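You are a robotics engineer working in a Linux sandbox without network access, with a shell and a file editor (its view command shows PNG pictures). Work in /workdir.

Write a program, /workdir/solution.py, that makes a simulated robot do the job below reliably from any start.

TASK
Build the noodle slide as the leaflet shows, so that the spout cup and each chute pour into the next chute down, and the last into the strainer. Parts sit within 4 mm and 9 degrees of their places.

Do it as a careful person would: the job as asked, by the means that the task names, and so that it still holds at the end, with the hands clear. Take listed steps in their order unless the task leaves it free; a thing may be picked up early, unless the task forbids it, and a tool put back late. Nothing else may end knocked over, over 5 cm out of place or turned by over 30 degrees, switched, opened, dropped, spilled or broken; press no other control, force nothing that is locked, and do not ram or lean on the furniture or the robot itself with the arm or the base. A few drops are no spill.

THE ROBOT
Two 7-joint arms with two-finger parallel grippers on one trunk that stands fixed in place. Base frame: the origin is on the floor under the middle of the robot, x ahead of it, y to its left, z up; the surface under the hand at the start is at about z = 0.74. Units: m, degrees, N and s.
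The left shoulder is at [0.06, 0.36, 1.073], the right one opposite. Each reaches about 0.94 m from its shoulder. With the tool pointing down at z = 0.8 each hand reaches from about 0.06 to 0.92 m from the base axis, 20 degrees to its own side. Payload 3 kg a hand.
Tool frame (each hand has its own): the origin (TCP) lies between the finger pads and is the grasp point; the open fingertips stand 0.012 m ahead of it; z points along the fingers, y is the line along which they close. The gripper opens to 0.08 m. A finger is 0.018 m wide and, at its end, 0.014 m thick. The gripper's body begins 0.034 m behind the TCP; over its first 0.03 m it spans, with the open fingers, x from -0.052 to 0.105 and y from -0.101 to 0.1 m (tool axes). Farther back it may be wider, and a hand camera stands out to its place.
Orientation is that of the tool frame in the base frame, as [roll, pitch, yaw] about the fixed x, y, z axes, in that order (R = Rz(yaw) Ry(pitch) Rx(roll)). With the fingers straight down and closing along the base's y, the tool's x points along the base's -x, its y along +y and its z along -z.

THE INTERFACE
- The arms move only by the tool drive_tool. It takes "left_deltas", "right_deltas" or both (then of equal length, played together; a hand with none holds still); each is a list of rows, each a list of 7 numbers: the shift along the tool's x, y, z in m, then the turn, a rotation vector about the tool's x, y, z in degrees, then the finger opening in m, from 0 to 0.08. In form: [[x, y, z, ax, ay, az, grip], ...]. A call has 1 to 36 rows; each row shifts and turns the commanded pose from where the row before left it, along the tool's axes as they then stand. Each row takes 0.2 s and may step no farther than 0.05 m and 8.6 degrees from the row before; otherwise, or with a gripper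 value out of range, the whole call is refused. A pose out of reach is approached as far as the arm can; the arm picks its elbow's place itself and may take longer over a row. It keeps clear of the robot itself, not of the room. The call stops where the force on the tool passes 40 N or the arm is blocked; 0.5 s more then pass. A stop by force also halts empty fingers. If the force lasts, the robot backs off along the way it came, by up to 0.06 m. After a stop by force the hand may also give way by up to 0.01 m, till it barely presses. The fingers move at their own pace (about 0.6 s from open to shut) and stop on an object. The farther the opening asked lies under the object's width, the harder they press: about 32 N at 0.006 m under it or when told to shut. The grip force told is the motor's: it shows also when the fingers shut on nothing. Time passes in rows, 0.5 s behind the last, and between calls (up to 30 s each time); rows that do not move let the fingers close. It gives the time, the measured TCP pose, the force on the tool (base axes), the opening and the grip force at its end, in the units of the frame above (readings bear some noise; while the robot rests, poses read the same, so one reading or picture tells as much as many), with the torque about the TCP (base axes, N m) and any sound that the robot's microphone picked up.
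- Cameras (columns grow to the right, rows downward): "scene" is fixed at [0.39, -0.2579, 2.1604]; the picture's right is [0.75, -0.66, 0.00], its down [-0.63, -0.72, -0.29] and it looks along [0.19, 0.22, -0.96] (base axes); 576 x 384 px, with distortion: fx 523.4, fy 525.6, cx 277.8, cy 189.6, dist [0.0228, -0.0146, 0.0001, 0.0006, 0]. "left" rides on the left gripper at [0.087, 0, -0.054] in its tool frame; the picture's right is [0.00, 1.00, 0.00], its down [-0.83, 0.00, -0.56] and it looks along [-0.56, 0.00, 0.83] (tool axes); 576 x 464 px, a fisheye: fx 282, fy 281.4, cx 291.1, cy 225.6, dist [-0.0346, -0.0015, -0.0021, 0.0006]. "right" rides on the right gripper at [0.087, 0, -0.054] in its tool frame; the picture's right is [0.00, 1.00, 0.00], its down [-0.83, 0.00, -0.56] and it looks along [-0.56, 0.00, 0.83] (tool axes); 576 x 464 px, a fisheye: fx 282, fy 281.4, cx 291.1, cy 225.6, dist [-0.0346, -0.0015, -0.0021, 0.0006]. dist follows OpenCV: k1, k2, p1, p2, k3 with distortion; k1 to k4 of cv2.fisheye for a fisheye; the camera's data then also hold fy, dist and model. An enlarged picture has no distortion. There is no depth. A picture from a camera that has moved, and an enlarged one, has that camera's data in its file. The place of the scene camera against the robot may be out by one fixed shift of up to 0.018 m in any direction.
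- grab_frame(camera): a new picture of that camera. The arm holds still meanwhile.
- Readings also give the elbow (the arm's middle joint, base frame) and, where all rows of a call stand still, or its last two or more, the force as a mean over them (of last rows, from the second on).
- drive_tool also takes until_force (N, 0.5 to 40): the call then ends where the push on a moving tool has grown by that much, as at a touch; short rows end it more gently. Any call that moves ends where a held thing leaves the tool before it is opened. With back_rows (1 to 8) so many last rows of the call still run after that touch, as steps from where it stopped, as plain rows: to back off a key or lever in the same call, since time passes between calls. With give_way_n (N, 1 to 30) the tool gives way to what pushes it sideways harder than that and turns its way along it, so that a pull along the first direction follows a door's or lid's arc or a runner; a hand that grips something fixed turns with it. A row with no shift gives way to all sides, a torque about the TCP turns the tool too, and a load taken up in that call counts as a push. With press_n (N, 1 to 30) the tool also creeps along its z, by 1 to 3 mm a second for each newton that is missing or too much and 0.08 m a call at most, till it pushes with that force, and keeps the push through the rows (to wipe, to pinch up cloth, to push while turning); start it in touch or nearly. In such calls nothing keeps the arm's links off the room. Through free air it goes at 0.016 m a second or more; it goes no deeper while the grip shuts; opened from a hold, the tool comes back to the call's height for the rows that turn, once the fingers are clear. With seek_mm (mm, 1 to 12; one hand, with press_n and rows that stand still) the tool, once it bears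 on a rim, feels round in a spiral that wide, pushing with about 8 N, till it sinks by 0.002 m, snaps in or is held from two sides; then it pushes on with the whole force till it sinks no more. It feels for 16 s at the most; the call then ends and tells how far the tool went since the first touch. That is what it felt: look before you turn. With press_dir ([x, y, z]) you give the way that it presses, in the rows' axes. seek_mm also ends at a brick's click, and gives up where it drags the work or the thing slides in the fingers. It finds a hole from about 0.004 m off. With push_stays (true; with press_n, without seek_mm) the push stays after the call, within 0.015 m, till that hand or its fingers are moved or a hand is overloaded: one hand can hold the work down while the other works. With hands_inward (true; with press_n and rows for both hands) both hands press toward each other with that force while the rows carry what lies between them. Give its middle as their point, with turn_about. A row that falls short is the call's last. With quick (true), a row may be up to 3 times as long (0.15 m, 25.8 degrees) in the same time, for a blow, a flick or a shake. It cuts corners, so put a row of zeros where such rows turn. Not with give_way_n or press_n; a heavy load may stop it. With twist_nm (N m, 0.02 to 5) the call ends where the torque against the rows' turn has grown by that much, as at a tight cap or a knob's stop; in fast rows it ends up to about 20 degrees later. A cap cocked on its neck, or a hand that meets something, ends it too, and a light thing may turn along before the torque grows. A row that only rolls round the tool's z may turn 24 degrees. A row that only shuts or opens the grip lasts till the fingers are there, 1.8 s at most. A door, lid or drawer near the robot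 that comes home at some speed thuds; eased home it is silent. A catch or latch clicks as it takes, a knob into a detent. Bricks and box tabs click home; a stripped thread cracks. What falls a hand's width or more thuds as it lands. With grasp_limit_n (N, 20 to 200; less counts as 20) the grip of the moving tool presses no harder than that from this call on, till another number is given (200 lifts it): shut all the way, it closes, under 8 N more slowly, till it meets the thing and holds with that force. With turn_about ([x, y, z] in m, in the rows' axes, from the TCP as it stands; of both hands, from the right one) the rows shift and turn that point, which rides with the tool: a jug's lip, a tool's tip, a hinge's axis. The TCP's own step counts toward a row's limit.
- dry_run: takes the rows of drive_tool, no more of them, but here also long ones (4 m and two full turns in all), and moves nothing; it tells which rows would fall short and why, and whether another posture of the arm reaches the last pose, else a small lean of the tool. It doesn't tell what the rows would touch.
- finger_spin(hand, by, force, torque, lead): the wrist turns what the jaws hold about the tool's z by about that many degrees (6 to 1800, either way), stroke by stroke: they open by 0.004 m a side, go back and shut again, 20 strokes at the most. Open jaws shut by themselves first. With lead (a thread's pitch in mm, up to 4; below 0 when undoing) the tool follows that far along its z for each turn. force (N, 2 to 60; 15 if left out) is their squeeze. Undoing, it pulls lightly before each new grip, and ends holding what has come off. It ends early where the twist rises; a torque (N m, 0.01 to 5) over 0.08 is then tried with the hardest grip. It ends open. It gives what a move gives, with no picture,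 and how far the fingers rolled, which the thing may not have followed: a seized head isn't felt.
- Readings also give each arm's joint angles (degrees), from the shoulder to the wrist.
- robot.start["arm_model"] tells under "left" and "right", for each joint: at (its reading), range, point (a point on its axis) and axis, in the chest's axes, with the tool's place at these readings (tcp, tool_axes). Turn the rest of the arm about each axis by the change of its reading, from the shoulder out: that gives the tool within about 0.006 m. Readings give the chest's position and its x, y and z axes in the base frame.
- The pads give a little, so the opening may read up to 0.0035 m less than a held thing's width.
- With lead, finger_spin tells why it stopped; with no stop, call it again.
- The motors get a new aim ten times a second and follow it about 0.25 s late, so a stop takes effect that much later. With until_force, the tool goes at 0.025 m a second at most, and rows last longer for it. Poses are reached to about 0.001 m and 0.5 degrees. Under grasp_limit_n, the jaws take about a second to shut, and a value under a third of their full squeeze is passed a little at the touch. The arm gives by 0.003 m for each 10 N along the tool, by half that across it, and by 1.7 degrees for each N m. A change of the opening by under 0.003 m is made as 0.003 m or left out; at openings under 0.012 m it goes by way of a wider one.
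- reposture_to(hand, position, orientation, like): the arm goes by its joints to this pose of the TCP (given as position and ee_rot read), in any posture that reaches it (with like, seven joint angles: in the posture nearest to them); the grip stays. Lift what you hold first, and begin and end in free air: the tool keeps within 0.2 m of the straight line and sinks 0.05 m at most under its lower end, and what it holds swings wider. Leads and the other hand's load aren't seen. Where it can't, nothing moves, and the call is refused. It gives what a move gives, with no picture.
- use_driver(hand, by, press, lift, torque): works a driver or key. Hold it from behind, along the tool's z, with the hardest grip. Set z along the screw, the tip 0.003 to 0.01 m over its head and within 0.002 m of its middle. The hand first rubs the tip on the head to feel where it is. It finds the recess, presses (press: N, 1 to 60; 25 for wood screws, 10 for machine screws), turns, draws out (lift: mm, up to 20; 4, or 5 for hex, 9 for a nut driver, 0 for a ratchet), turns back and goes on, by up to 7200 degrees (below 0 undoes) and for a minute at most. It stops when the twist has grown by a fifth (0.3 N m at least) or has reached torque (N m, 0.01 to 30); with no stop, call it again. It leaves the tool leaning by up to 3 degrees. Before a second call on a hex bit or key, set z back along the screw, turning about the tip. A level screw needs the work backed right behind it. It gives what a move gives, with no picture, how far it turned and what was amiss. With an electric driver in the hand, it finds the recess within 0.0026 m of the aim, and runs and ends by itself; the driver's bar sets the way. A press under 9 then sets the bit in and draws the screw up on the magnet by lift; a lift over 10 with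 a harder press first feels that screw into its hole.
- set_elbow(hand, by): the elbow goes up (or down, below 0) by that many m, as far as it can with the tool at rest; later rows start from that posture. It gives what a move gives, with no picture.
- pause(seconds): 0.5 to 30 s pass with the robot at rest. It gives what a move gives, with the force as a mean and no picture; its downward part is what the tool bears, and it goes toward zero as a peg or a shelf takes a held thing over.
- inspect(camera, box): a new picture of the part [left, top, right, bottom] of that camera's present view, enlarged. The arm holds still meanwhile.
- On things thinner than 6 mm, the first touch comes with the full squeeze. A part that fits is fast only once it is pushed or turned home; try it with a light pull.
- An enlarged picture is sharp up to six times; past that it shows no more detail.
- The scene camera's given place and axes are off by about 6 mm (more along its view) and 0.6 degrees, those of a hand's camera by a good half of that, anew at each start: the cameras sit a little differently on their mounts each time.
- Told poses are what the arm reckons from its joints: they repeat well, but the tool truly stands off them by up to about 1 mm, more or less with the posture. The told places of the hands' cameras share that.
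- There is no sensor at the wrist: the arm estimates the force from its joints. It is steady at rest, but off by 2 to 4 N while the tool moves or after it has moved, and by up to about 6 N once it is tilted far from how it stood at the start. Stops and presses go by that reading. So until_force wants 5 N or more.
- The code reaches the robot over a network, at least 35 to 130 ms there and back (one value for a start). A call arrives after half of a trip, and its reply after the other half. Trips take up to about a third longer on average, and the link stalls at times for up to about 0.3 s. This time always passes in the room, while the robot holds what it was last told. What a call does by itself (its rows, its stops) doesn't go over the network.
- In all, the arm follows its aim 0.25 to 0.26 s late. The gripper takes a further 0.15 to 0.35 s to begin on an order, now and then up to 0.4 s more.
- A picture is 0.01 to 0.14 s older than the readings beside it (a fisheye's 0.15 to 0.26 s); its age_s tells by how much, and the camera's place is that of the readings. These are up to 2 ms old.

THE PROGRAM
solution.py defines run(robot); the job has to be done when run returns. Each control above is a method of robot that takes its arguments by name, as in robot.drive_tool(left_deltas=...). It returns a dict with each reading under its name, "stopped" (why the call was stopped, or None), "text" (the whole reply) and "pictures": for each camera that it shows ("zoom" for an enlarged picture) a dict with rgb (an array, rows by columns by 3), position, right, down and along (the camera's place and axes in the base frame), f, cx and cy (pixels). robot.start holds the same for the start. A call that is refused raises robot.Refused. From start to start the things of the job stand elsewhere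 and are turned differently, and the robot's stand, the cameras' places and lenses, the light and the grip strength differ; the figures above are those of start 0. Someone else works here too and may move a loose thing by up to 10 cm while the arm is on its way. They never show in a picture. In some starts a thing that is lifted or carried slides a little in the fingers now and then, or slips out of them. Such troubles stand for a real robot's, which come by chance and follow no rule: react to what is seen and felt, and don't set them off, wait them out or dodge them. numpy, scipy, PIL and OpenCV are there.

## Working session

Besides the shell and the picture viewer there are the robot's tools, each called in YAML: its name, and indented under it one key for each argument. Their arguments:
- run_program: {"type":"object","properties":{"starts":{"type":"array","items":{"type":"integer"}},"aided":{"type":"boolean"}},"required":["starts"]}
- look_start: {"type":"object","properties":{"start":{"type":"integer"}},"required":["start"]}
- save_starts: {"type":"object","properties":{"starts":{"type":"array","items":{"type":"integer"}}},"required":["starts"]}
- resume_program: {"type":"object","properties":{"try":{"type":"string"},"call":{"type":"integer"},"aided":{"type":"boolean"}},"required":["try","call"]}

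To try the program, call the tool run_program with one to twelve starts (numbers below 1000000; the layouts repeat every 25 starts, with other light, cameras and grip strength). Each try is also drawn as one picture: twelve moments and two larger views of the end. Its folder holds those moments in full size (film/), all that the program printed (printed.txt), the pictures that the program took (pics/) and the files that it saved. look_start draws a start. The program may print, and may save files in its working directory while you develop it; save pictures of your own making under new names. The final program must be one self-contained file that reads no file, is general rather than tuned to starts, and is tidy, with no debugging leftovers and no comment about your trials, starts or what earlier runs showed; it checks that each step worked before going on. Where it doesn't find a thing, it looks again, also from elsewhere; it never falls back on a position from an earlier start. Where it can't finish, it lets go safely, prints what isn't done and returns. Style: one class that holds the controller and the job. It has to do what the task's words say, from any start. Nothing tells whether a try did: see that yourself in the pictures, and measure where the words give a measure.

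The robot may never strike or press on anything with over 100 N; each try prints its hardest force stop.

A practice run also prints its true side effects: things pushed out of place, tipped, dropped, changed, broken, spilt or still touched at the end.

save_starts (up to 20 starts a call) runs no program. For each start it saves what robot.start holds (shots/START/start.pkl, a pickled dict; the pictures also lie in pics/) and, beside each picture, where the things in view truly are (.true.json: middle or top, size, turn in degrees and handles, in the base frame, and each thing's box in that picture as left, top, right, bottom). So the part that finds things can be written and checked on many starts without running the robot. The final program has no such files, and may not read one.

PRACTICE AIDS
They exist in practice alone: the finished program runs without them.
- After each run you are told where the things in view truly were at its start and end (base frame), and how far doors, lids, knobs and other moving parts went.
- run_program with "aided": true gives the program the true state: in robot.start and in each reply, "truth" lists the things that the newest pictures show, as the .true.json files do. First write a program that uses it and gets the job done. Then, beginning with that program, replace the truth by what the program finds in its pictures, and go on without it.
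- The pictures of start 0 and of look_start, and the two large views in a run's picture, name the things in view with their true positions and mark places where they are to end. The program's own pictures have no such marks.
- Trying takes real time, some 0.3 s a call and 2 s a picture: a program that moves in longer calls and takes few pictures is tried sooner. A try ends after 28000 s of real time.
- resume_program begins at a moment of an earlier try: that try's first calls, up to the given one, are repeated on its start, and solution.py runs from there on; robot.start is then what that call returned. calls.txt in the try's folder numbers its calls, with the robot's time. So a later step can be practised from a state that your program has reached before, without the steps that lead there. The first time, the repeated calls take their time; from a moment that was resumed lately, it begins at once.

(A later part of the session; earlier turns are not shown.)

```bash
cd /workdir; cat src/00_head.py src/10_geometry.py src/20_kit.py
```

```text
"""Builds the noodle slide with two arms, in the order of its leaflet.

Every thing is a model made of a few solids. The hand cameras find each model by its colours
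and measure it by its edges; the same solids keep the hands clear of whatever stands about.
Lengths are in m and angles in degrees, except in the models, which are given in mm.
"""
from functools import lru_cache, partial
from itertools import islice
from types import SimpleNamespace as Record

import cv2
import numpy as np
from scipy.optimize import least_squares
from scipy.spatial.transform import Rotation

MM = 0.001
UP = np.array([0.0, 0.0, 1.0])
HANDS = ("right", "left")
OTHER, SIDE = {"right": "left", "left": "right"}, {"right": -1, "left": 1}
TABLE_HEIGHT = 0.74
TRAY_FLOOR = 4 * MM
WIDE_OPEN = 0.08
HOVER = 50 * MM
AZIMUTH_STEP = 15


# ---------------------------------------------------------------- poses

def pose(place=(0, 0, 0), turn=(0, 0, 0)):
    """4 x 4 poses from places and rotation vectors in degrees; either may be a stack."""
    place, turn = np.broadcast_arrays(np.array(place, float), np.array(turn, float))
    out = np.tile(np.eye(4), place.shape[:-1] + (1, 1))
    matrices = Rotation.from_rotvec(np.radians(turn).reshape(-1, 3)).as_matrix()
    out[..., :3, :3] = matrices.reshape(place.shape + (3,))
    out[..., :3, 3] = place
    return out


def upright(place=(0, 0, 0), yaw=0.0):
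    return pose(place, np.multiply.outer(yaw, UP))


def pointing(place=(0, 0, 0), yaw=0.0, tilt=0.0):
    """A tool pose: fingers down, then leaned away from the camera's side, then turned."""
    return upright(place, yaw) @ pose(turn=np.multiply.outer(180.0 - np.array(tilt), [0, 1, 0]))


def raised(at, height):
    return pose(np.multiply.outer(height, UP)) @ at


def nudged(at, steps):
    """The pose after steps of a shift and a turn each, in its own axes."""
    return at @ pose(steps[..., :3], steps[..., 3:])


def inverse(at):
    return np.linalg.inv(at)


def apply(at, points):
    return np.asarray(points, float) @ at[..., :3, :3].swapaxes(-1, -2) + at[..., None, :3, 3]


def place_of(at):
    return at[..., :3, 3]


def yaw_of(at):
    return np.degrees(np.arctan2(at[..., 1, 0], at[..., 0, 0]))


def heading_of(tool):
    return np.degrees(np.arctan2(-tool[0, 1], tool[1, 1]))


def lean_of(at):
    return np.degrees(np.arccos(np.clip(at[..., 2, 2], -1, 1)))


def has_fallen(at):
    return lean_of(at) > 8


def turn_of(at):
    return np.degrees(Rotation.from_matrix(at[..., :3, :3]).as_rotvec())


def step_between(first, second):
    """The step that nudges the first pose to the second."""
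    way = inverse(first) @ second
    return np.concatenate([place_of(way), turn_of(way)], -1)


def is_near(first, second):
    step = step_between(first, second)
    return length(step[:3]) < 7 * MM and length(step[3:]) < 7


def wrap(angle, period=360.0):
    return (angle + period / 2) % period - period / 2


def ramp(value, low, high):
    return np.clip((value - low) / (high - low), 0, 1)


def length(vectors):
    return np.sqrt(np.sum(np.square(vectors), axis=-1))


def unit(vectors):
    return vectors / (length(vectors)[..., None] + 1e-12)


def dot(first, second):
    return np.sum(first * second, axis=-1)


def spread_evenly(weights, count):
    """Indices of so many items, each drawn by its weight."""
    total = np.cumsum(weights)
    return np.searchsorted(total, (np.arange(count) + 0.5) / count * total[-1])


# ---------------------------------------------------------------- solids

def solid(outline, colour=None, place=(0, 0, 0), turn=(0, 0, 0), form="round", core=(0, 0), drawn=True):
    """A body swept round its z axis from an outline of (radius, height) pairs, all in mm.

    The colour is one name, or one for each side of the outline. The form is "round",
    "half" (only y <= 0 is there) or "square". A core stretches the body by that much to
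    both sides along x and y. The edges of a drawn body are sharp enough to measure by.
    """
    outline, core = np.array(outline, float) * MM, np.array(core, float) * MM
    reach = core + outline[:, 0].max()
    return Record(
        outline=outline, form=form, core=core, drawn=drawn, pose=pose(np.array(place) * MM, turn),
        colours=colour if isinstance(colour, tuple) else (colour,) * len(outline),
        low=np.array([-reach[0], -reach[1], outline[:, 1].min()]),
        high=np.array([reach[0], 0.0 if form == "half" else reach[1], outline[:, 1].max()]))


def block(low, high, colour=None, turn=(0, 0, 0)):
    """A box between two corners in mm, turned about its middle."""
    middle, half = np.add(high, low) / 2, np.subtract(high, low) / 2
    side = half[:2].min()
    outline = [(0, -half[2]), (side, -half[2]), (side, half[2]), (0, half[2])]
    return solid(outline, colour, middle, turn, "square", half[:2] - side)


def sides(outline):
    return zip(outline, np.roll(outline, -1, 0))


def ring(body, radius, height, spacing):
    """Evenly spaced points and their tangents on one ring of a solid."""
    if body.form == "half":
        angle = np.linspace(-np.pi, 0, 33)
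        line = radius * np.stack([np.cos(angle), np.sin(angle)], 1)
    elif body.form == "square" or radius <= 0:
        line = np.array([(1, 1), (-1, 1), (-1, -1), (1, -1), (1, 1)]) * (body.core + radius)
    else:
        angle = (np.arange(65) + 0.5) * np.pi / 32
        circle = np.stack([np.cos(angle), np.sin(angle)], 1)
        line = radius * circle + np.sign(circle) * body.core
    return along_line(np.column_stack([line, np.full(len(line), height)]), spacing)


def along_line(line, spacing):
    pieces = np.diff(line, axis=0)
    ends = np.cumsum(length(pieces))
    count = int(ends[-1] / spacing + 0.5)
    way = (np.arange(count) + 0.5) * ends[-1] / max(count, 1)
    piece = np.searchsorted(ends, way)
    tangents = unit(pieces)[piece]
    return line[piece + 1] - tangents * (ends[piece] - way)[:, None], tangents


def surface(solids, spacing):
    """Points on the solids, with their normals and colours."""
    points, normals, colours = [], [], []
    for body in solids:
        outline = body.outline.copy()
        outline[outline[:, 0] == 0, 0] = -body.core.min()
        for (first, second), colour in zip(sides(outline), body.colours):
            rows = int(np.ceil(length(second - first) / spacing))
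            out, up = unit(second - first)[::-1] * [1, -1]
            for share in (np.arange(rows) + 0.5) / rows:
                on, tangents = ring(body, *(first + share * (second - first)), spacing)
                points.append(apply(body.pose, on))
                normals.append((out * np.cross(tangents, UP) + up * UP) @ body.pose[:3, :3].T)
                colours += [colour or ""] * len(on)
    return np.concatenate(points), np.concatenate(normals), np.array(colours)


def upright_lines(body, first, second, eye):
    """The lines between two rings that show as edges: corners, cut lips and silhouettes."""
    angles, stretch = [], 1.0
    if body.form == "square" and first[0] and second[0]:
        angles, stretch = list(np.radians([45, 135, 225, 315])), 2 ** 0.5
    elif body.form == "half" and (first[0] or second[0]):
        angles = [0.0, np.pi]
    if body.form != "square" and first[0] and second[0] and second[1] > first[1] and not body.core.any():
        radius = first[0] + (second[0] - first[0]) * (eye[2] - first[1]) / (second[1] - first[1])
        if abs(radius) < length(eye[:2]):
            grazing = np.arctan2(eye[1], eye[0]) + np.array([-1, 1]) * np.arccos(radius / length(eye[:2]))
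            angles += [angle for angle in grazing if body.form == "round" or np.sin(angle) < 0]
    ways = [stretch * np.array([np.cos(angle), np.sin(angle)]) for angle in angles]
    return [np.array([[*(way * radius + np.sign(way) * body.core), height] for radius, height in (first, second)])
            for way in ways]


def edges(solids, eye, spacing):
    """Points and tangents on the drawn solids' edges, as seen from the eye."""
    points, tangents = [], []
    for body in solids:
        seen_from = apply(inverse(body.pose), eye)[0]
        for first, second in sides(body.outline) if body.drawn else ():
            pieces = [ring(body, *first, spacing)] if first[0] else []
            pieces += [along_line(line, spacing) for line in upright_lines(body, first, second, seen_from)]
            points += [apply(body.pose, on) for on, _ in pieces]
            tangents += [along @ body.pose[:3, :3].T for _, along in pieces]
    return np.concatenate(points), np.concatenate(tangents)


def solid_distance(body, points):
    """Signed distance to a solid from points in its own frame."""
    flat = np.maximum(np.abs(points[:, :2]) - body.core, 0)
    radius = flat.max(1) if body.form == "square" else length(flat)
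    nearest, inside = np.full(len(points), np.inf), np.zeros(len(points), bool)
    closed = np.where((body.outline == 0) & [True, False], -1.0, body.outline)
    for (r0, z0), (r1, z1) in sides(closed):
        dr, dz, wr, wz = r1 - r0, z1 - z0, radius - r0, points[:, 2] - z0
        share = np.clip((wr * dr + wz * dz) / (dr * dr + dz * dz), 0, 1)
        nearest = np.minimum(nearest, (wr - share * dr) ** 2 + (wz - share * dz) ** 2)
        if dz:
            inside ^= ((wz < 0) != (wz < dz)) & (wr < wz * dr / dz)
    distance = np.sqrt(nearest) * np.where(inside, -1, 1)
    return np.maximum(distance, points[:, 1]) if body.form == "half" else distance


def placed(solids, at):
    """The solids, each with the pose that takes base points into its own frame."""
    return [(body, inverse(at @ body.pose)) for body in solids]


def touches(balls, bodies):
    """Whether any of the balls (x, y, z, radius) cuts one of the placed solids."""
    low, high = (balls[:, :3] - balls[:, 3:]).min(0), (balls[:, :3] + balls[:, 3:]).max(0)
    for body, into in bodies:
        middle = (np.add(body.low, body.high) / 2 - place_of(into)) @ into[:3, :3]
        half = (body.high - body.low) / 2 @ np.abs(into[:3, :3])
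        if (middle + half < low).any() or (middle - half > high).any():
            continue
        near = balls[(np.abs(balls[:, :3] - middle) < half + balls[:, 3:]).all(1)]
        if len(near) and (solid_distance(body, apply(into, near[:, :3])) < near[:, 3]).any():
            return True
    return False


def hidden(points, eye, bodies):
    """Which points the placed solids hide from the eye."""
    out = np.zeros(len(points), bool)
    rays, distance = unit(eye - points), length(eye - points)
    for body, into in bodies:
        start, ray = apply(into, points), rays @ into[:3, :3].T + 1e-9
        to_low, to_high = (body.low - start) / ray, (body.high - start) / ray
        enter = np.maximum(np.minimum(to_low, to_high).max(1), 1.0 * MM)
        leave = np.minimum(np.maximum(to_low, to_high).min(1), distance)
        cut = np.flatnonzero((leave > enter) & ~out)
        if len(cut):
            chord = (leave - enter)[cut]
            steps = np.linspace(0, 1, int(np.clip(chord.max() / (1.5 * MM), 3, 40)))
            along = enter[cut, None] + chord[:, None] * steps
            samples = start[cut, None] + along[..., None] * ray[cut, None]
            depth = solid_distance(body, samples.reshape(-1, 3)).reshape(along.shape)
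            out[cut] = depth.min(1) < -0.3 * MM
    return out


# ---------------------------------------------------------------- the kit

WIGGLE = (0, 4, -4, 0)


def cylinder(radius, low, high, colour=None, **more):
    return solid([(0, low), (radius, low), (radius, high), (0, high)], colour, **more)


def peg(place, colour):
    return solid([(0, 0), (6.1, 0), (6.1, 12), (4.4, 15), (0, 15)], colour, place, form="square")


def gutter(outline, height, slope):
    """A half pipe of bamboo that falls along +x."""
    colours = tuple("green" if side == 1 else "cream" for side in range(len(outline)))
    lying = pose(turn=(0, slope, 0)) @ pose(turn=(0, 0, 90)) @ pose(turn=(90, 0, 0))
    return solid(outline, colours, (0, 0, height), turn_of(lying), "half")


def tray(size, colour):
    outline = [(0, 0), (12, 0), (12, 14), (9, 14), (9, 4), (0, 4)]
    return [solid(outline, colour, core=np.array(size) / 2 - 12)]


def hold(tips, width, period=0, cost=0.0, along=0, short=0, turn=(0, 0, 0), pinch=False):
    """How fingers take a part, in mm and degrees.

    Their tips are at this height and so far along its x, or stop short of there. They close along its y after the
    turn, or along a line that is whole periods on from there (0: any line). To pinch a thin wall they have to come
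    in along their own length, and they then can't twist the part into its seat.
    """
    return Record(tips=pose(np.array([along, 0, tips]) * MM, turn), width=width * MM, period=period, cost=cost,
                  short=short * MM, pinch=pinch)


def kind(solids, period, twists=(0,), depth=0.0, marked=False, holds=(), falls=(), fallen_holds=()):
    """A kind of thing.

    It looks the same again after a turn by its period (0: any turn). Of a marked kind only the last solid shows the
    turn: a peg, or a spout along its x. It sinks into its seat by its depth, at one of its twists, and topples by
    one of its falls; lying, it may have other holds than standing.
    """
    return Record(solids=solids, period=period, twists=twists, depth=depth, marked=marked, holds=holds, falls=falls,
                  fallen_holds=fallen_holds or holds, spouted=marked and period == 360)


def toppled(angle, roll):
    """The fall of a round part backward, after which it rolls about its axis."""
    return turn_of(pose(turn=(0, -angle, 0)) @ upright(yaw=roll))


def pillar(height):
    solids = [cylinder(13.05, 0.4, height, "green"), peg((0, 0, height), "cream")]
    return kind(solids, period=90, twists=WIGGLE, depth=15 * MM, marked=True, falls=[(0, 90, 0)],
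                holds=[hold(height + 2, 12, 90), hold(height - 19, 26, cost=2)],
                fallen_holds=[hold(share * height - 14, 26, cost=short / 2, short=short)
                              for share in (0.6, 0.9) for short in (6, 13)])


PEGS = {"pump": (-110.15, 3.95), "shortest pillar": (38.0, -75.0), "short pillar": (89.9, 8.05),
        "tall pillar": (4.9, 65.95), "tallest pillar": (-105.1, 65.85)}
PILLARS = {"shortest pillar": 35, "short pillar": 84, "tall pillar": 133, "tallest pillar": 170}
STRAINER_RING = (-58.05, -64.1)
DISH_RINGS = ((-38.05, 11.9), (26.0, -4.05))
BASIN_HALF, BASIN_WALL = np.array([150.0, 110.0]), 3

BASIN = [
    solid([(0, 0), (15, 0), (15, 32), (12, 32), (12, 6), (0, 6)], "navy", core=BASIN_HALF - 15, drawn=False),
    solid([(24.5, 6.5), (28.4, 6.5), (28.7, 12.4), (25.6, 12.4)], "white", (*STRAINER_RING, 0)),
    *(solid([(0, 6.2), (15.8, 6.2), (15.2, 12.4), (0, 12.4)], "white", (*spot, 0)) for spot in PEGS.values()),
    *(peg((*spot, 12.4), "white") for spot in PEGS.values()),
    *(solid([(17.2, 24.3), (20.7, 24.3), (21, 30.5), (17.9, 30.5)], "white", (*spot, 0)) for spot in DISH_RINGS),
    *(cylinder(20.7, 6, 24.3, "navy", place=(*spot, 0), drawn=False) for spot in DISH_RINGS)]
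CHUTE = [
    gutter([(0, -75), (22.9, -75), (22.9, 75.3), (19.9, 75.3), (19.9, -71.8), (0, -71.8)], 43, 8),
    cylinder(15.2, 0, 19, "green", drawn=False)]
SPOUT_CUP = [
    solid([(0, 0.3), (16.8, 0.3), (16.8, 18), (26.8, 22), (27, 62.4), (23.8, 62.4), (24, 24.3), (0, 24.3)],
          "green"),
    gutter([(6.6, 27), (8, 27), (8, 52.8), (6.6, 52.8)], 41.1, 7)]
STRAINER = [solid([(0, 0.5), (22.7, 0.5), (23.7, 9.7), (31.1, 40.4), (28.3, 40.4), (21, 4.3), (0, 4.3)], "yellow")]
DISH = [solid([(0, 0), (15.2, 0), (16.2, 8.1), (22.1, 26), (19.3, 26), (13.5, 4), (0, 4)], "red")]
PUMP = [solid([(0, 0.4), (22, 0.4), (22.3, 46.3), (22.4, 51.4), (0, 51.4)], "white"), cylinder(6.9, 51.4, 54.9, "red")]
LID = [solid([(0, 0), (23, 0), (23, 7.1), (27.9, 7.1), (27.9, 11), (0, 11)], "cream"),
       solid([(0, 11), (6.6, 11), (7.7, 24.1), (0, 24.1)], "green")]
OPEN_PADS = [block((-9.2, 40.3, -5.5), (9.2, 49.1, 9.2), "dark"), block((-9.2, -49.1, -5.5), (9.2, -40.3, 9.2), "dark")]
CHUTE_HOLDS = [
    *(hold(30 - 0.14 * along, 46, 180, abs(along) / 15, along) for along in range(-45, 46, 15)),
    hold(38.9, 3.2, 180, cost=10, along=-74.7, turn=turn_of(pose(turn=(0, 8, 0)) @ upright(yaw=90)), pinch=True)]

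KINDS = {
    "open pads": kind(OPEN_PADS, period=180),
    "basin": kind(BASIN, period=360),
    "blue tray": kind(tray((300, 220), "blue"), period=180),
    "cream tray": kind(tray((230, 300), "cream"), period=180),
    "leaflet": kind([block((-2, -210, -8), (2, 210, 274), "paper", (0, 20, 0))], period=360),
    **{name: pillar(height) for name, height in PILLARS.items()},
    "chute": kind(CHUTE, period=360, twists=WIGGLE, depth=15 * MM, holds=CHUTE_HOLDS,
                  falls=[(0, -26, 0), (20, -25, 0), (-20, -25, 0), (76, -2, 0), (-76, -2, 0)],
                  fallen_holds=[*CHUTE_HOLDS, hold(-6, 30.4, 180, cost=10, turn=(0, 0, 90))]),
    "spout cup": kind(SPOUT_CUP, period=360, twists=WIGGLE, depth=15 * MM, marked=True,
                      falls=[toppled(angle, roll) for angle in (62, 90) for roll in (0, -113, 113)],
                      holds=[hold(44, 54), hold(40, 54, cost=4, short=8)]),
    "strainer": kind(STRAINER, period=0, depth=6 * MM, falls=[(0, 78, 0)], holds=[hold(28, 62)]),
    "dish": kind(DISH, period=0, depth=6 * MM, falls=[(0, 75, 0)], holds=[hold(14, 43)]),
    "pump": kind(PUMP, period=0, twists=range(0, 91, 5), depth=15 * MM, falls=[(0, 90, 0)],
                 holds=[hold(24, 44.5), hold(28, 44.5, cost=2), hold(28, 44.5, cost=4, short=8)]),
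    "lid": kind(LID, period=0, depth=7 * MM, holds=[hold(12.7, 15)]),
}


def seat(spot, height, yaw=0.0):
    return upright(np.array([*spot, height]) * MM, yaw)


def on_pillar(name, yaw, above=0.0):
    return seat(PEGS[name], 12 + PILLARS[name] + above, yaw)


# The leaflet's steps: which kind of part goes where, in the basin's frame.
STEPS = [
    ("pump", seat(PEGS["pump"], 12)),
    ("strainer", seat(STRAINER_RING, 6)),
    ("dish", seat(DISH_RINGS[0], 24)),
    ("dish", seat(DISH_RINGS[1], 24)),
    ("shortest pillar", seat(PEGS["shortest pillar"], 12)),
    ("chute", on_pillar("shortest pillar", 180)),
    ("short pillar", seat(PEGS["short pillar"], 12)),
    ("chute", on_pillar("short pillar", -90)),
    ("tall pillar", seat(PEGS["tall pillar"], 12)),
    ("chute", on_pillar("tall pillar", 0)),
    ("tallest pillar", seat(PEGS["tallest pillar"], 12)),
    ("spout cup", on_pillar("tallest pillar", 0)),
    ("lid", on_pillar("tallest pillar", 0, above=55.2)),
]
# The table stands in a corner: a wall runs along its left side, beyond the cream tray.
WALL = [block((-300, 0, 0), (1400, 100, 2000))]
WALL_BEYOND_TRAY, NEAREST_WALL = 0.31, 0.53
TRAY_FROM_EDGE = 0.015
TABLE = placed([block((450, -1000, -60), (1400, 1000, 0))], upright(TABLE_HEIGHT * UP))
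```

```bash
cd /workdir; cat src/30_arm.py src/40_vision.py
```

```text
# ---------------------------------------------------------------- the arms

UPPER_ARM, FOREARM, ELBOW_OFFSET, WRIST_OFFSET, HAND_LENGTH = 0.316, 0.384, 0.0825, 0.088, 0.207
FINGER_BALL = 2 * MM
CAMERA = pose((0.0866, 0, -0.054), (0, -34.2, 0))
PARKED_ARM = [block((-700, -125, -25), (125, 125, 500))]


def balls_over(solids, spacing):
    """Balls (x, y, z, radius) that cover the solids' surface."""
    points = surface(solids, spacing)[0]
    return np.column_stack([points, np.full(len(points), spacing / 2)])


def balls_along(start, end, radius, count):
    return np.column_stack([np.linspace(start, end, count), np.full(count, radius)])


def moved(balls, poses):
    """The balls at each of the poses, in one list."""
    points = apply(poses, balls[:, :3]).reshape(-1, 3)
    return np.column_stack([points, np.resize(balls[:, 3], len(points))])


FINGER = balls_over([block((-9, 0, -8), (9, 14.5, 12)), block((-9, 2, -16), (9, 20, -8)),
                     block((-10, 4, -34), (10, 26, -16))], 2 * FINGER_BALL)
PALM = np.vstack([
    balls_over([block((-18, -101, -60), (18, 101, -35)), block((-29, -101, -110), (29, 101, -60))], 9 * MM),
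    balls_over([block((-52, -18, -81), (-29, 18, -45)), block((81, -12, -78), (105, 12, -54), turn=(0, -34, 0))],
               6 * MM),
    balls_along((0.03, 0, -0.094), (0.083, 0, -0.075), 0.012, 7),
    balls_along((0, 0, -0.135), (0, 0, -0.27), 0.05, 6),
    balls_along((0, 0.04, -0.13), (0, 0.07, -0.13), 0.028, 3)])


def hand_balls(opening):
    finger = FINGER + [0, opening / 2, 0, 0]
    return np.vstack([PALM, finger, finger * [1, -1, 1, 1]])


def angle_about(axis, first, second):
    return np.degrees(np.arctan2(dot(np.cross(first, second), axis), dot(first, second)))


def posture(shoulder, tools):
    """The arm with its elbow up at these tool poses: joint angles, wrist and elbow."""
    upper, lower = np.hypot(UPPER_ARM, ELBOW_OFFSET), np.hypot(FOREARM, ELBOW_OFFSET)
    along = tools[..., :3, 2]
    flange = place_of(tools) - HAND_LENGTH * along - shoulder
    forearm = unit(unit(flange) - 0.6 * UP)
    for _ in range(8):
        offset = unit(forearm - dot(forearm, along)[..., None] * along)
        wrist = flange - WRIST_OFFSET * offset
        span, outward = length(wrist), unit(wrist * [1, 1, 0])
        rise = np.arcsin(wrist[..., 2] / span)
        lift = rise + np.arccos(np.clip((upper ** 2 + span ** 2 - lower ** 2) / (2 * upper * span), -1, 1))
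        drop = rise - np.arccos(np.clip((lower ** 2 + span ** 2 - upper ** 2) / (2 * lower * span), -1, 1))
        upper_slope = lift + np.arctan2(ELBOW_OFFSET, UPPER_ARM)
        lower_slope = drop - np.arctan2(ELBOW_OFFSET, FOREARM)
        forearm = np.cos(lower_slope)[..., None] * outward + np.sin(lower_slope)[..., None] * UP
    side = -np.sign(shoulder[1])
    joints = np.stack([
        side * np.degrees(np.arctan2(outward[..., 1], outward[..., 0])),
        90 - np.degrees(upper_slope),
        np.zeros_like(span),
        np.degrees(upper_slope - lower_slope),
        side * angle_about(forearm, np.cross(UP, outward), unit(np.cross(forearm, along))),
        np.degrees(np.arccos(np.clip(dot(forearm, along), -1, 1))),
        wrap(side * angle_about(along, -offset, tools[..., :3, 0]) + 45) - 45], -1)
    elbow = upper * (np.cos(lift)[..., None] * outward + np.sin(lift)[..., None] * UP)
    return Record(joints=joints, wrist=shoulder + wrist, elbow=shoulder + elbow, hinge=unit(np.cross(forearm, along)))


def strain(joints):
    """How awkward the joint angles are: 0 at ease, infinite where they aren't safely in reach."""
    easy = np.array([(-80, 80), (-70, 75), (-1, 1), (65, 155), (-60, 60), (30, 140), (-150, 70)])
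    limit = np.array([(-150, 150), (-90, 92), (-2, 2), (38, 168), (-130, 130), (18, 168), (-200, 110)])
    share = ((joints[..., None] - easy) / (limit - easy)).max(-1).clip(0)
    return np.where(share.max(-1) > 1, np.inf, share ** 2 @ [1, 1, 1, 6, 2, 3, 1.5])


def arm_balls(arm):
    """Balls over the forearm, which is wide along the wrist's hinge."""
    middles = arm.wrist + np.linspace(0, 1, 8)[:, None, None] * (arm.elbow - arm.wrist)
    points = np.vstack([middles, middles[:3] + 0.065 * arm.hinge, middles[:3] - 0.065 * arm.hinge]).reshape(-1, 3)
    return np.column_stack([points, np.full(len(points), 0.07)])


def is_free(shoulder, tools, balls, margin, bodies):
    """Whether the arm reaches the tool poses, with the balls that ride on it clear of the bodies by the margin."""
    arm = posture(shoulder, tools)
    return (np.isfinite(strain(arm.joints)).all()
            and not touches(np.vstack([moved(balls + [0, 0, 0, margin], tools), arm_balls(arm)]), bodies))


def glide(shoulder, start, end, stride=0.047):
    """Tool poses on the way from start to end; the hand turns about the upright the way that its wrist allows."""
    joints = posture(shoulder, np.array([start, end])).joints
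    wrist_turn = -np.sign(shoulder[1]) * np.diff(joints[:, 0] - joints[:, 6])[0]
    spin = wrist_turn + wrap(heading_of(end) - heading_of(start) - wrist_turn)
    swing, shift = turn_of(upright(yaw=-spin) @ end @ inverse(start)), place_of(end) - place_of(start)
    count = int(max(length(shift), np.radians(abs(spin) + length(swing)) * 0.33) / stride) + 1
    shares = np.arange(1, count + 1) / count
    poses = upright(yaw=spin * shares) @ pose(turn=np.outer(shares, swing)) @ start
    poses[:, :3, 3] = place_of(start) + np.outer(shares, shift)
    return poses


def drawn_in(shoulder, at, radius, height, plumb):
    """The tool pose at no less than this height, no farther out than the radius and, if asked, pointing down."""
    out = (place_of(at) - shoulder) * [1, 1, 0]
    at = pointing(place_of(at), heading_of(at)) if plumb else at
    return pose(-unit(out) * max(length(out) - radius, 0) + UP * max(height - at[2, 3], 0)) @ at


def route(shoulder, start, goal, balls, bodies, lowest=0.0):
    """Corners of a free way to the goal: up, across and down, as low as may be. None if there is none."""
    leaving = 1 * MM if is_free(shoulder, start[None], balls, 2 * MM, bodies) else -1.5 * MM
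    for height in np.arange(max(min(start[2, 3], goal[2, 3]), lowest), 1.3, 0.025):
        for radius, plumb in ((1.0, False), (0.76, False), (0.64, False), (0.74, True)):
            corners = [start, *(drawn_in(shoulder, at, radius, height, plumb) for at in (start, goal)), goal]
            if all(is_free(shoulder, glide(shoulder, *corners[leg:leg + 2], 0.015), balls, margin, bodies)
                   for leg, margin in ((1, 12 * MM), (0, leaving), (2, 1 * MM))):
                return [at for before, at in zip(corners, corners[1:-1]) if not np.allclose(at, before)] + [goal]
    return None


def above(tool, height=HOVER):
    """The pose from which open fingers come down to this one without moving along the line on which they close."""
    return pose(height * unit(UP - tool[2, 1] * tool[:3, 1])) @ tool


def entry(grip):
    """The tool's pose on a part where it leaves the way from above."""
    return grip.tool @ pose(-25 * MM * grip.pinch * UP)


def laden(name, grip):
    """Balls over a hand that holds a part, in the tool's frame."""
    return np.vstack([hand_balls(grip.width), moved(outline_balls(name), inverse(grip.tool))])


@lru_cache(maxsize=None)
def outline_balls(name):
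    return balls_over(KINDS[name].solids, 5 * MM)


@lru_cache(maxsize=None)
def grips_of(name, fallen=False):
    """All ways to grip a kind: the tool's pose in its frame, its width there, the opening to come by, and a cost.

    A round part can turn in the fingers, so a spout had best point to the camera's side.
    """
    grips, own = [], placed(KINDS[name].solids, pose())
    for way in KINDS[name].fallen_holds if fallen else KINDS[name].holds:
        azimuths = np.arange(0, 360, way.period or (5 if fallen else AZIMUTH_STEP))
        balls = hand_balls(way.width + 12 * MM) if fallen else PALM
        for tilt in range(-105, 106, 15) if fallen else range(-50, 51, 10):
            rise = 12 * MM * np.cos(np.radians(tilt)) + 9 * MM * np.sin(np.radians(abs(tilt)))
            for tool in way.tips @ pointing(rise * UP, azimuths, tilt) @ pose(-way.short * UP):
                cost = way.cost + (tilt / (25 if tilt > 0 else 45)) ** 2
                cost += 3 * ramp(tool[0, 0], 0.45, 0.15) * (KINDS[name].spouted and not fallen)
                if not touches(moved(balls, tool), own):
                    grips += [Record(tool=tool, pinch=way.pinch, width=way.width, opening=way.width + 2 * gap,
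                                     cost=cost + extra) for gap, extra in ((9 * MM, 0), (4 * MM, 2))]
    return grips


def grips_at(name, at):
    """The grips that come from above and close nearly level, for a kind at this pose."""
    grips = grips_of(name, has_fallen(at))
    _, slopes, sinks = (at @ [grip.tool for grip in grips])[:, 2, :3].T
    level = abs(slopes) <= abs(slopes).min() + 0.15
    return [grip for grip, fit in zip(grips, level & (sinks < 0)) if fit]


def fitting_turns(name, at):
    """The poses in which a kind fits the same place."""
    return at @ upright(yaw=np.arange(0, 360, KINDS[name].period or AZIMUTH_STEP))


# ---------------------------------------------------------------- pictures

COLOURS = ("dark", "red", "green", "yellow", "navy", "blue", "paper", "cream", "white")  # the rarer ones first
SLANTS = 6
# How far a thing may be from where it is expected, in mm and degrees, each from firm to loose.
STANDING_PLAYS = ((1, 1, 0.7, 0.1, 0.1, 1), (3, 3, 0.7, 0.1, 0.1, 3))
FALLEN_PLAYS = ((2, 2, 2, 3, 3, 2), (4, 4, 4, 8, 8, 4))
BASIN_PLAYS = ((1.5, 1.5, 1, 0.1, 0.1, 0.5), (8, 8, 1, 0.1, 0.1, 3))
HELD_PLAYS = ((1.2, 0.7, 1.2, 0.3, 1.5, 0.7), (2.5, 1, 2.5, 5, 5, 1), (8, 0.7, 8, 1, 14, 1.5))
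SEATED_PLAYS = ((1.5, 1.5, 1, 1, 1, 2), (3, 3, 3, 6, 6, 4), (8, 8, 7, 12, 12, 10))


def camera_of(picture):
    at = pose(picture["position"])
    at[:3, :3] = Rotation.from_matrix(np.stack([picture[way] for way in ("right", "down", "along")], 1)).as_matrix()
    return at


def lens_of(picture):
    return Record(fx=float(picture["f"]), fy=float(picture["fy"]), cx=float(picture["cx"]), cy=float(picture["cy"]),
                  k=[float(each) for each in picture["dist"]])


def white_of(rgb):
    """The logarithm of white's red, green and blue, by the gripper's grey body at the picture's foot."""
    return np.log(np.median(rgb[425:455, 200:380].reshape(-1, 3), 0) + 8.0) + [0.32, 0.37, 0.42]


def colour_maps(rgb, white):
    """How well each pixel matches each colour."""
    logs = np.log(cv2.GaussianBlur(rgb.astype(np.float32), (0, 0), 0.7) + 8) - white.astype(np.float32)
    warm, cool, light = logs[..., 0] - logs[..., 1], logs[..., 2] - logs[..., 1], logs.mean(-1)
    plain = ramp(abs(warm - 0.02), 0.14, 0.07)
    grey = plain * ramp(abs(cool - 0.01), 0.15, 0.07)
    maps = {
        "dark": ramp(light, -0.7, -1.4),
        "red": ramp(warm + cool, 0.15, 0.45),
        "green": ramp(warm, -0.02, -0.12) * ramp(cool, -0.15, -0.35),
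        "yellow": ramp(warm, 0.03, 0.1) * ramp(warm + cool, -0.12, -0.28),
        "navy": ramp(cool - warm, 0.12, 0.28) * ramp(light, -0.35, -0.6),
        "blue": ramp(cool - warm, 0.07, 0.17) * ramp(light, -0.8, -0.5),
        "paper": grey * ramp(light, -0.4, -0.15),
        "cream": plain * ramp(cool, -0.03, -0.1) * ramp(cool, -0.65, -0.45) * ramp(light, -1.3, -0.7),
        "white": grey * ramp(light, -0.9, -0.3)}
    return np.uint8([maps[name] * 255 for name in COLOURS])


def gradients(rgb):
    """The picture's slopes to the right and downward, as shares of the brightness about."""
    smooth = cv2.GaussianBlur(rgb.astype(np.float32), (0, 0), 0.9)
    about = 8 * (cv2.GaussianBlur(smooth.mean(-1), (0, 0), 6)[..., None] * 0.5 + 90)
    return cv2.Sobel(smooth, -1, 1, 0) / about, cv2.Sobel(smooth, -1, 0, 1) / about


def edge_maps(right, down):
    """Thin edges, sorted by the slant of their normals."""
    angle = 0.5 * np.arctan2(2 * dot(right, down), dot(right, right) - dot(down, down))
    strength = np.sqrt(dot(right, right) + dot(down, down))
    rows, columns = np.indices(angle.shape, np.float32)
    beside = [cv2.remap(strength, columns + way * np.cos(angle), rows + way * np.sin(angle), cv2.INTER_LINEAR)
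              for way in (-1, 1)]
    thin = ramp(strength, 0.012, 0.045) * (strength >= np.maximum(*beside))
    misses = [abs(wrap(np.degrees(angle) - slant * 180 / SLANTS, 180)) for slant in range(SLANTS)]
    return np.uint8([thin * ramp(miss, 35, 20) * 255 for miss in misses])


def blurred(view, blur):
    """The colour maps, then the edge maps, as rows of pixels, spread by about so many pixels."""
    spread = 2.0 ** int(np.clip(np.round(np.log2(max(blur, 1))), 0, 3))
    if spread not in view.spread:
        maps = [cv2.GaussianBlur(each, (0, 0), 0.6 * spread) for each in view.colours]
        maps += [cv2.convertScaleAbs(cv2.GaussianBlur(each * np.float32(2.5 * spread), (0, 0), spread))
                 for each in view.edges]
        view.spread[spread] = np.reshape(maps, (len(maps), -1))
    return view.spread[spread]


def project(view, points, poses):
    """Columns and rows in a fisheye picture of a thing's points, for each of its poses."""
    into = (inverse(view.camera) @ poses)[..., :3, :].astype(np.float32)
    local = into.reshape(-1, 4) @ np.vstack([points.T, np.ones(len(points))]).astype(np.float32)
    x, y, z = np.moveaxis(local.reshape(*into.shape[:-1], len(points)), -2, 0)
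    aside = np.sqrt(x * x + y * y + 1e-12)
    angle = np.arctan2(aside, z)
    square, lens, k = angle * angle, view.lens, view.lens.k
    scale = angle * (1 + square * (k[0] + square * (k[1] + square * (k[2] + square * k[3])))) / aside
    return x * scale * lens.fx + lens.cx, y * scale * lens.fy + lens.cy


def pixels(view, columns, rows):
    """Flat indices of these pixels; the picture's border stands for all beyond it."""
    height, width = view.free.shape
    return (np.clip(rows + 0.5, 0, height - 1).astype(np.int32) * width
            + np.clip(columns + 0.5, 0, width - 1).astype(np.int32))


def in_sight(view, points, at):
    return view.free.ravel()[pixels(view, *project(view, points, at))]


def lens_circle(lens, shape):
    free = np.zeros(shape, np.uint8)
    cv2.circle(free, (int(lens.cx), int(lens.cy)), int(lens.fx), 1, -1)
    free[:3], free[-3:], free[:, :3], free[:, -3:] = 0, 0, 0, 0
    return free.astype(bool)


def unmasked(view):
    return Record(**{**vars(view), "free": lens_circle(view.lens, view.free.shape)})


def without(view, balls):
    """The view less the pixels that the balls cover."""
    free = view.free.astype(np.uint8)
    distance = length(balls[:, :3] - place_of(view.camera))
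    shown = distance > 4 * balls[:, 3]
    radii = view.lens.fx * balls[shown, 3] / distance[shown] * 1.3
    for column, row, radius in zip(*project(view, balls[shown, :3], pose()), radii):
        cv2.circle(free, (int(column), int(row)), int(radius) + 1, 0, -1)
    return Record(**{**vars(view), "free": free.astype(bool)})
< truncated lines 304-311 >
...:] if mark else KINDS[name].solids
    rough = surface(solids, 4 * MM)[0]
    size = length(np.ptp(rough, axis=0))
    points, normals, colours = surface(solids, float(np.clip(size / 60, 1.0 * MM, 4 * MM)))
    return Record(solids=solids, own=placed(KINDS[name].solids, pose()), size=size, points=points, normals=normals,
                  colours=colours, palette=sorted(set(colours), key=COLOURS.index),
                  middle=(rough.min(0) + rough.max(0)) / 2)


def middle_of(name, at):
    return apply(at, model(name).middle)[0]


def sketch(shape, eye, per_colour, spacing):
    """What an eye in a model's frame sees of it: coloured points, and points on edges with tangents."""
    facing = dot(shape.normals, unit(eye - shape.points)).clip(0)
    patches, areas = [], []
    for colour in shape.palette:
        weights = facing * (shape.colours == colour) + 1e-12
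        points = shape.points[spread_evenly(weights, 2 * per_colour)]
        shown = ~hidden(points, eye, shape.own)
        patches.append(points[spread_evenly(shown + 1e-9, per_colour)])
        areas.append(weights.sum() * shown.mean())
    points, tangents = edges(shape.solids, eye, spacing)
    shown = (length(np.cross(tangents, unit(points - eye))) > 0.3) & ~hidden(points, eye, shape.own)
    say = np.diag(ramp(np.array(areas) / (sum(areas) + 1.0), 0.0, 0.03))
    return Record(patches=np.vstack(patches), says=np.repeat(say, per_colour, 0), points=points[shown],
                  tangents=tangents[shown],
                  channels=np.repeat([COLOURS.index(colour) for colour in shape.palette], per_colour))


@lru_cache(maxsize=None)
def stock_sketch(name, mark, azimuth, elevation):
    shape = model(name, mark)
    eye = shape.middle + apply(upright(yaw=azimuth) @ pose(turn=(0, -elevation, 0)), [0.3, 0, 0])[0]
    drawn = sketch(shape, eye, 24, shape.size / 35)
    every = slice(None, None, len(drawn.points) // 110 + 1)
    drawn.points, drawn.tangents = drawn.points[every], drawn.tangents[every]
    return drawn


def edge_normals(view, drawn, poses):
    """Where a sketch's edge points show, and the angles of their normals there."""
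    columns, rows = project(view, drawn.points, poses)
    next_columns, next_rows = project(view, drawn.points + 0.5 * MM * drawn.tangents, poses)
    return columns, rows, np.arctan2(next_columns - columns, rows - next_rows)


def evidence(view, drawn, poses, blur, with_edges=True):
    """For each pose, what the view shows of a sketch's colours and edges, and what it could show."""
    maps, free = blurred(view, blur), view.free.ravel()
    out = np.zeros((2, len(poses), drawn.says.shape[1] + 1))
    at = pixels(view, *project(view, drawn.patches, poses))
    out[:, :, :-1] = (maps[drawn.channels, at] * free[at]) @ drawn.says / 255, free[at] @ drawn.says
    if with_edges:
        columns, rows, angles = edge_normals(view, drawn, poses)
        at, slants = pixels(view, columns, rows), np.round(angles / np.pi * SLANTS).astype(int) % SLANTS
        out[:, :, -1] = (maps[len(COLOURS) + slants, at] * free[at]).sum(1) / 255, free[at].sum(1)
    return out


def agreements(found):
    """From 0 to 1 for each colour and for the edges; what is hardly seen counts little."""
    return (found[0] + 1.2) / (found[1] + 6)


def likeness(found):
    """The agreement in colours times that in edges."""
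    means = agreements(found)
    return np.exp(np.log(means[:, :-1]).mean(1)) * means[:, -1]


def rough_likeness(name, poses, views, vagueness, mark=False, with_edges=True):
    """The likeness of a kind at many poses, by stock sketches and with edges spread by the vagueness."""
    shape = model(name, mark)
    found = np.zeros((2, len(poses), len(shape.palette) + 1))
    for view in views:
        way = np.einsum("ni,nij->nj", place_of(view.camera) - place_of(poses), poses[:, :3, :3]) - shape.middle
        azimuth = np.round(np.degrees(np.arctan2(way[:, 1], way[:, 0])) / 15) * 15
        elevation = np.round(np.degrees(np.arcsin(unit(way)[:, 2])) / 15) * 15
        sides_seen, which = np.unique(azimuth + 1j * elevation, return_inverse=True)
        blur = vagueness * view.lens.fx / np.median(length(way))
        for index, side in enumerate(sides_seen):
            chosen = np.flatnonzero(which == index)
            drawn = stock_sketch(name, mark, side.real, side.imag)
            found[:, chosen] += evidence(view, drawn, poses[chosen], blur, with_edges)
    return likeness(found)


def settle(name, pivots, inner, views, play, tries):
    """The likest place near each pivot, by a random search that narrows. The kind stands at inner from its pivot."""
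    chance = np.random.default_rng(0)
    lever = length(middle_of(name, inner)) + model(name).size / 4
    vagueness, shrink = max(*play[:3], np.radians(min(play[3:].max(), 10)) * lever / 2), 1.0
    while True:
        steps = chance.normal(size=(len(pivots), tries, 6)) * play * shrink
        steps[:, 0] = 0
        tried = nudged(pivots[:, None], steps)
        scores = rough_likeness(name, tried.reshape(-1, 4, 4) @ inner, views, 0.6 * vagueness * shrink)
        scores = scores.reshape(-1, tries)
        pivots = tried[np.arange(len(pivots)), scores.argmax(1)]
        shrink *= 0.7
        if vagueness * shrink < 0.6 * MM:
            return pivots, scores.max(1)


def exact_sketch(name, at, view, others, mark=False):
    """A kind's sketch for one view, less what the hand and the other things hide."""
    shape, eye = model(name, mark), place_of(view.camera)
    own_eye = apply(inverse(at), eye)[0]
    scale = view.lens.fx / length(own_eye - shape.middle)
    drawn = sketch(shape, own_eye, 60, min(2.2 / scale, shape.size / 25))
    shown = [in_sight(view, points, at) & ~hidden(apply(at, points), eye, others)
             for points in (drawn.patches, drawn.points)]
    return Record(patches=drawn.patches, channels=drawn.channels, says=drawn.says * shown[0][:, None],
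                  points=drawn.points[shown[1]], tangents=drawn.tangents[shown[1]], view=view, scale=scale,
                  share=shown[1].sum() / max(len(shown[1]), 1))


def edge_misses(drawn, at, reach):
    """For a sketch's edge points: where they are, the way across them, and how far that way an edge shows."""
    view, points = drawn.view, apply(at, drawn.points)
    across = unit(np.cross(drawn.tangents @ at[:3, :3].T, points - place_of(view.camera)))
    steps = np.linspace(-reach, reach, 17)
    lines = [np.float32(here[:, None] + (there - here)[:, None] * steps / reach)
             for here, there in zip(project(view, points, pose()), project(view, points + reach * across, pose()))]
    right, down = (cv2.remap(slope, *lines, cv2.INTER_LINEAR) for slope in view.gradients)
    angles = edge_normals(view, drawn, at)[2][:, None, None]
    strength = length(right * np.cos(angles) + down * np.sin(angles))
    askew = length(down * np.cos(angles) - right * np.sin(angles))
    before, middle, after = strength[:, :-2], strength[:, 1:-1], strength[:, 2:]
    peaks = (middle > before) & (middle >= after) & (middle > 0.015) & (askew[:, 1:-1] < 0.5 * middle)
    best = np.argmax(peaks * np.sqrt(middle) * np.exp(-2 * (steps[1:-1] / reach) ** 2), 1)
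    before, middle, after, found = (values[np.arange(len(best)), best] for values in (before, middle, after, peaks))
    miss = steps[best + 1] + 0.5 * (before - after) / (before - 2 * middle + after - 1e-9) * (steps[1] - steps[0])
    weight = np.minimum(middle / 0.06, 1) / (1 + (2.5 * miss / reach) ** 2) ** 2
    return points[found], across[found], miss[found], weight[found]


def sharpen(sketches, pivot, inner, expected, play):
    """The pivot that lays the sketches' edges on the views', held to the expected one by its play, and its doubt.

    Blur and shade make a thing look a little larger or smaller, so each view may swell it by a fraction of a mm.
    """
    stiffness = np.diag(play ** -2.0)
    for reach in (4.0, 3.0, 3.0, 2.2, 2.2, 2.2):
        normal, pull = stiffness.copy(), stiffness @ step_between(pivot, expected)
        for drawn in sketches:
            points, across, miss, weight = edge_misses(drawn, pivot @ inner, reach / drawn.scale)
            if len(points) > 5:
                points, across = apply(inverse(pivot), points), across @ pivot[:3, :3]
                swell = unit(dot(across, points - points.mean(0))) * len(points) ** 0.5
                rows = np.column_stack([across, np.radians(np.cross(points, across)), miss, swell])
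                sums = rows.T * weight * (drawn.scale / 1.2) ** 2 @ rows
                sums -= np.outer(sums[7], sums[7]) / (sums[7, 7] + (0.4 * MM) ** -2)
                normal += sums[:6, :6]
                pull += sums[:6, 6]
        pivot = nudged(pivot, np.linalg.solve(normal, pull))
    return pivot, np.linalg.inv(normal)


def measure(name, expected, views, others, play, pivot=None):
    """A kind's pose near an expected one, its doubt, its likeness in all and in edges, and how much of it shows.

    The play, in mm and degrees, tells how far it may have shifted along and turned about the pivot's axes.
    """
    pivot = upright(middle_of(name, expected)) if pivot is None else pivot
    inner, play = inverse(pivot) @ expected, np.multiply(play, [MM, MM, MM, 1, 1, 1])
    rough = settle(name, pivot[None], inner, views, play * 0.7, 150)[0][0]
    sketches = [exact_sketch(name, rough @ inner, view, others) for view in views]
    fine, doubt = sharpen([drawn for drawn in sketches if len(drawn.points)], rough, inner, pivot, play)
    found = sum(evidence(drawn.view, drawn, (fine @ inner)[None], 1) for drawn in sketches)
    return Record(pose=fine @ inner, doubt=doubt, likeness=likeness(found)[0], in_edges=agreements(found)[0, -1],
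                  share=max(drawn.share for drawn in sketches))


def best_fit(name, expected, views, others, plays):
    """Measures with more and more play; a looser fit counts only if it is clearly the better one."""
    fits = [measure(name, expected, views, others, play) for play in plays]
    return fits[np.argmax([fit.likeness / 1.2 ** index for index, fit in enumerate(fits)])]


def is_gone(name, at, view, others):
    """Whether a kind's rarest colour is plainly missing from where a near view should show it."""
    found = evidence(view, exact_sketch(name, at, view, others), at[None], 2, with_edges=False)
    shown, possible = found[:, 0, 0]
    return length(place_of(view.camera) - place_of(at)) < 0.3 and shown < 0.15 * possible - 4


def turned_by_mark(name, at, views):
    """The pose turned about its own axis to where the kind's mark shows best."""
    turned = at @ upright(yaw=np.arange(-0.5, 0.5, 1 / 120) * KINDS[name].period)
    return turned[np.argmax(rough_likeness(name, turned, views, 1.2 * MM, mark=True))]


def trued_by_spout(name, at, views, others):
    """The pose turned a little about its axis, if the kind has a spout and near views plainly show it to one side."""
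    sketches = [exact_sketch(name, at, view, others, mark=True) for view in views if KINDS[name].spouted]
    sketches = [drawn for drawn in sketches if len(drawn.points) > 75 and drawn.scale > 1.2 / MM]
    if not sketches:
        return at
    turns = np.arange(-18, 19)
    turned = at @ upright(yaw=turns)
    scores = agreements(sum(evidence(drawn.view, drawn, turned, 1) for drawn in sketches))[:, -1]
    return turned[np.argmax(scores)] if scores.max() > 1.2 * scores[abs(turns) <= 3].max() else at


def examine(name, at, views, others):
    """Measures a loose thing in the nearest views that show it."""
    views = sorted(views, key=lambda view: length(place_of(view.camera) - place_of(at))
                   + (in_sight(view, model(name).points[::20], at).mean() < 0.3))[:3]
    plays = FALLEN_PLAYS if has_fallen(at) else np.multiply(STANDING_PLAYS, [1] * 5 + [KINDS[name].period > 0 or 0.01])
    fits = [best_fit(name, at, views, others, plays)]
    if KINDS[name].marked:
        fits.append(measure(name, turned_by_mark(name, fits[0].pose, views), views, others, plays[-1]))
    return max(fits, key=lambda fit: fit.likeness)


def near_colour(colour, middles, views, clearing=0.0):
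    """Which points have the colour close by in most of the views that show them, but not on a ring of this radius."""
    channel, angles = COLOURS.index(colour), np.radians(np.arange(0, 360, 15))[:, None]
    votes, voters = np.zeros((2, len(middles)))
    for view in views:
        gaps = cv2.distanceTransform(np.uint8((view.colours[channel] < 150) | ~view.free), cv2.DIST_L2, 3).ravel()
        columns, rows = project(view, middles, pose())
        at, scale = pixels(view, columns, rows), view.lens.fx / length(middles - place_of(view.camera))
        shown, close = view.free.ravel()[at], gaps[at] < 0.03 * scale
        if clearing:
            about = pixels(view, columns + clearing * scale * np.cos(angles), rows + clearing * scale * np.sin(angles))
            close &= view.colours[channel].ravel()[about].mean(0) < 20
        votes += shown & close
        voters += shown
    return votes > 0.45 * voters


def at_rest(name, fall):
    """A kind's pose after a fall, with its middle over the origin and its lowest point on the floor."""
    at = pose(turn=fall)
    return pose(-np.append(middle_of(name, at)[:2], apply(at, model(name).points)[:, 2].min())) @ at


def search(name, rest, spots, step, views):
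    """Of a kind at rest in any turn on a grid of spots, the few poses that settle into the best likeness.

    A part of one plain colour would match any cloth of that colour, so it has to stand out from what is round it.
    """
    shape, period = model(name), 360 if has_fallen(rest) else KINDS[name].period
    size, plain = shape.size, len(shape.palette) == 1 and bool(KINDS[name].holds)
    colour = max(shape.palette, key=list(shape.colours).count) if has_fallen(rest) else shape.palette[0]
    spots = spots[near_colour(colour, spots + middle_of(name, rest) * UP, views, 0.6 * size * plain)]
    if not len(spots):
        return []
    count = int(np.radians(period) * size / 2.5 / step) + 1 if period > 90 else 1
    pivots = upright(spots[:, None], np.arange(count) * period / count).reshape(-1, 4, 4)
    match = rough_likeness(name, pivots @ rest, views, 0.6 * step, with_edges=False)
    pivots = pivots[np.argsort(-match)[:4000]]
    match = rough_likeness(name, pivots @ rest, views, 0.6 * step)
    extent = apply(pivots, np.array([[-1, 0, 0], [1, 0, 0]]) * size / 3 * (period > 90))
    seeds = []
    while len(seeds) < 25 and match.max() > 0:
        seeds.append(pivots[np.argmax(match)])
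        match[length(extent - extent[np.argmax(match)]).max(1) < 2.5 * step] = 0
    give = [4 * MM, 10, 5] if has_fallen(rest) else [1 * MM, 0, 0]
    play = np.array([step, step, *give, np.degrees(2.5 * step / size)]) * 0.7
    seeds, match = settle(name, np.array(seeds), rest, views, play, 60 if has_fallen(rest) else 30)
    return seeds[np.argsort(-match)[:3]] @ rest
```

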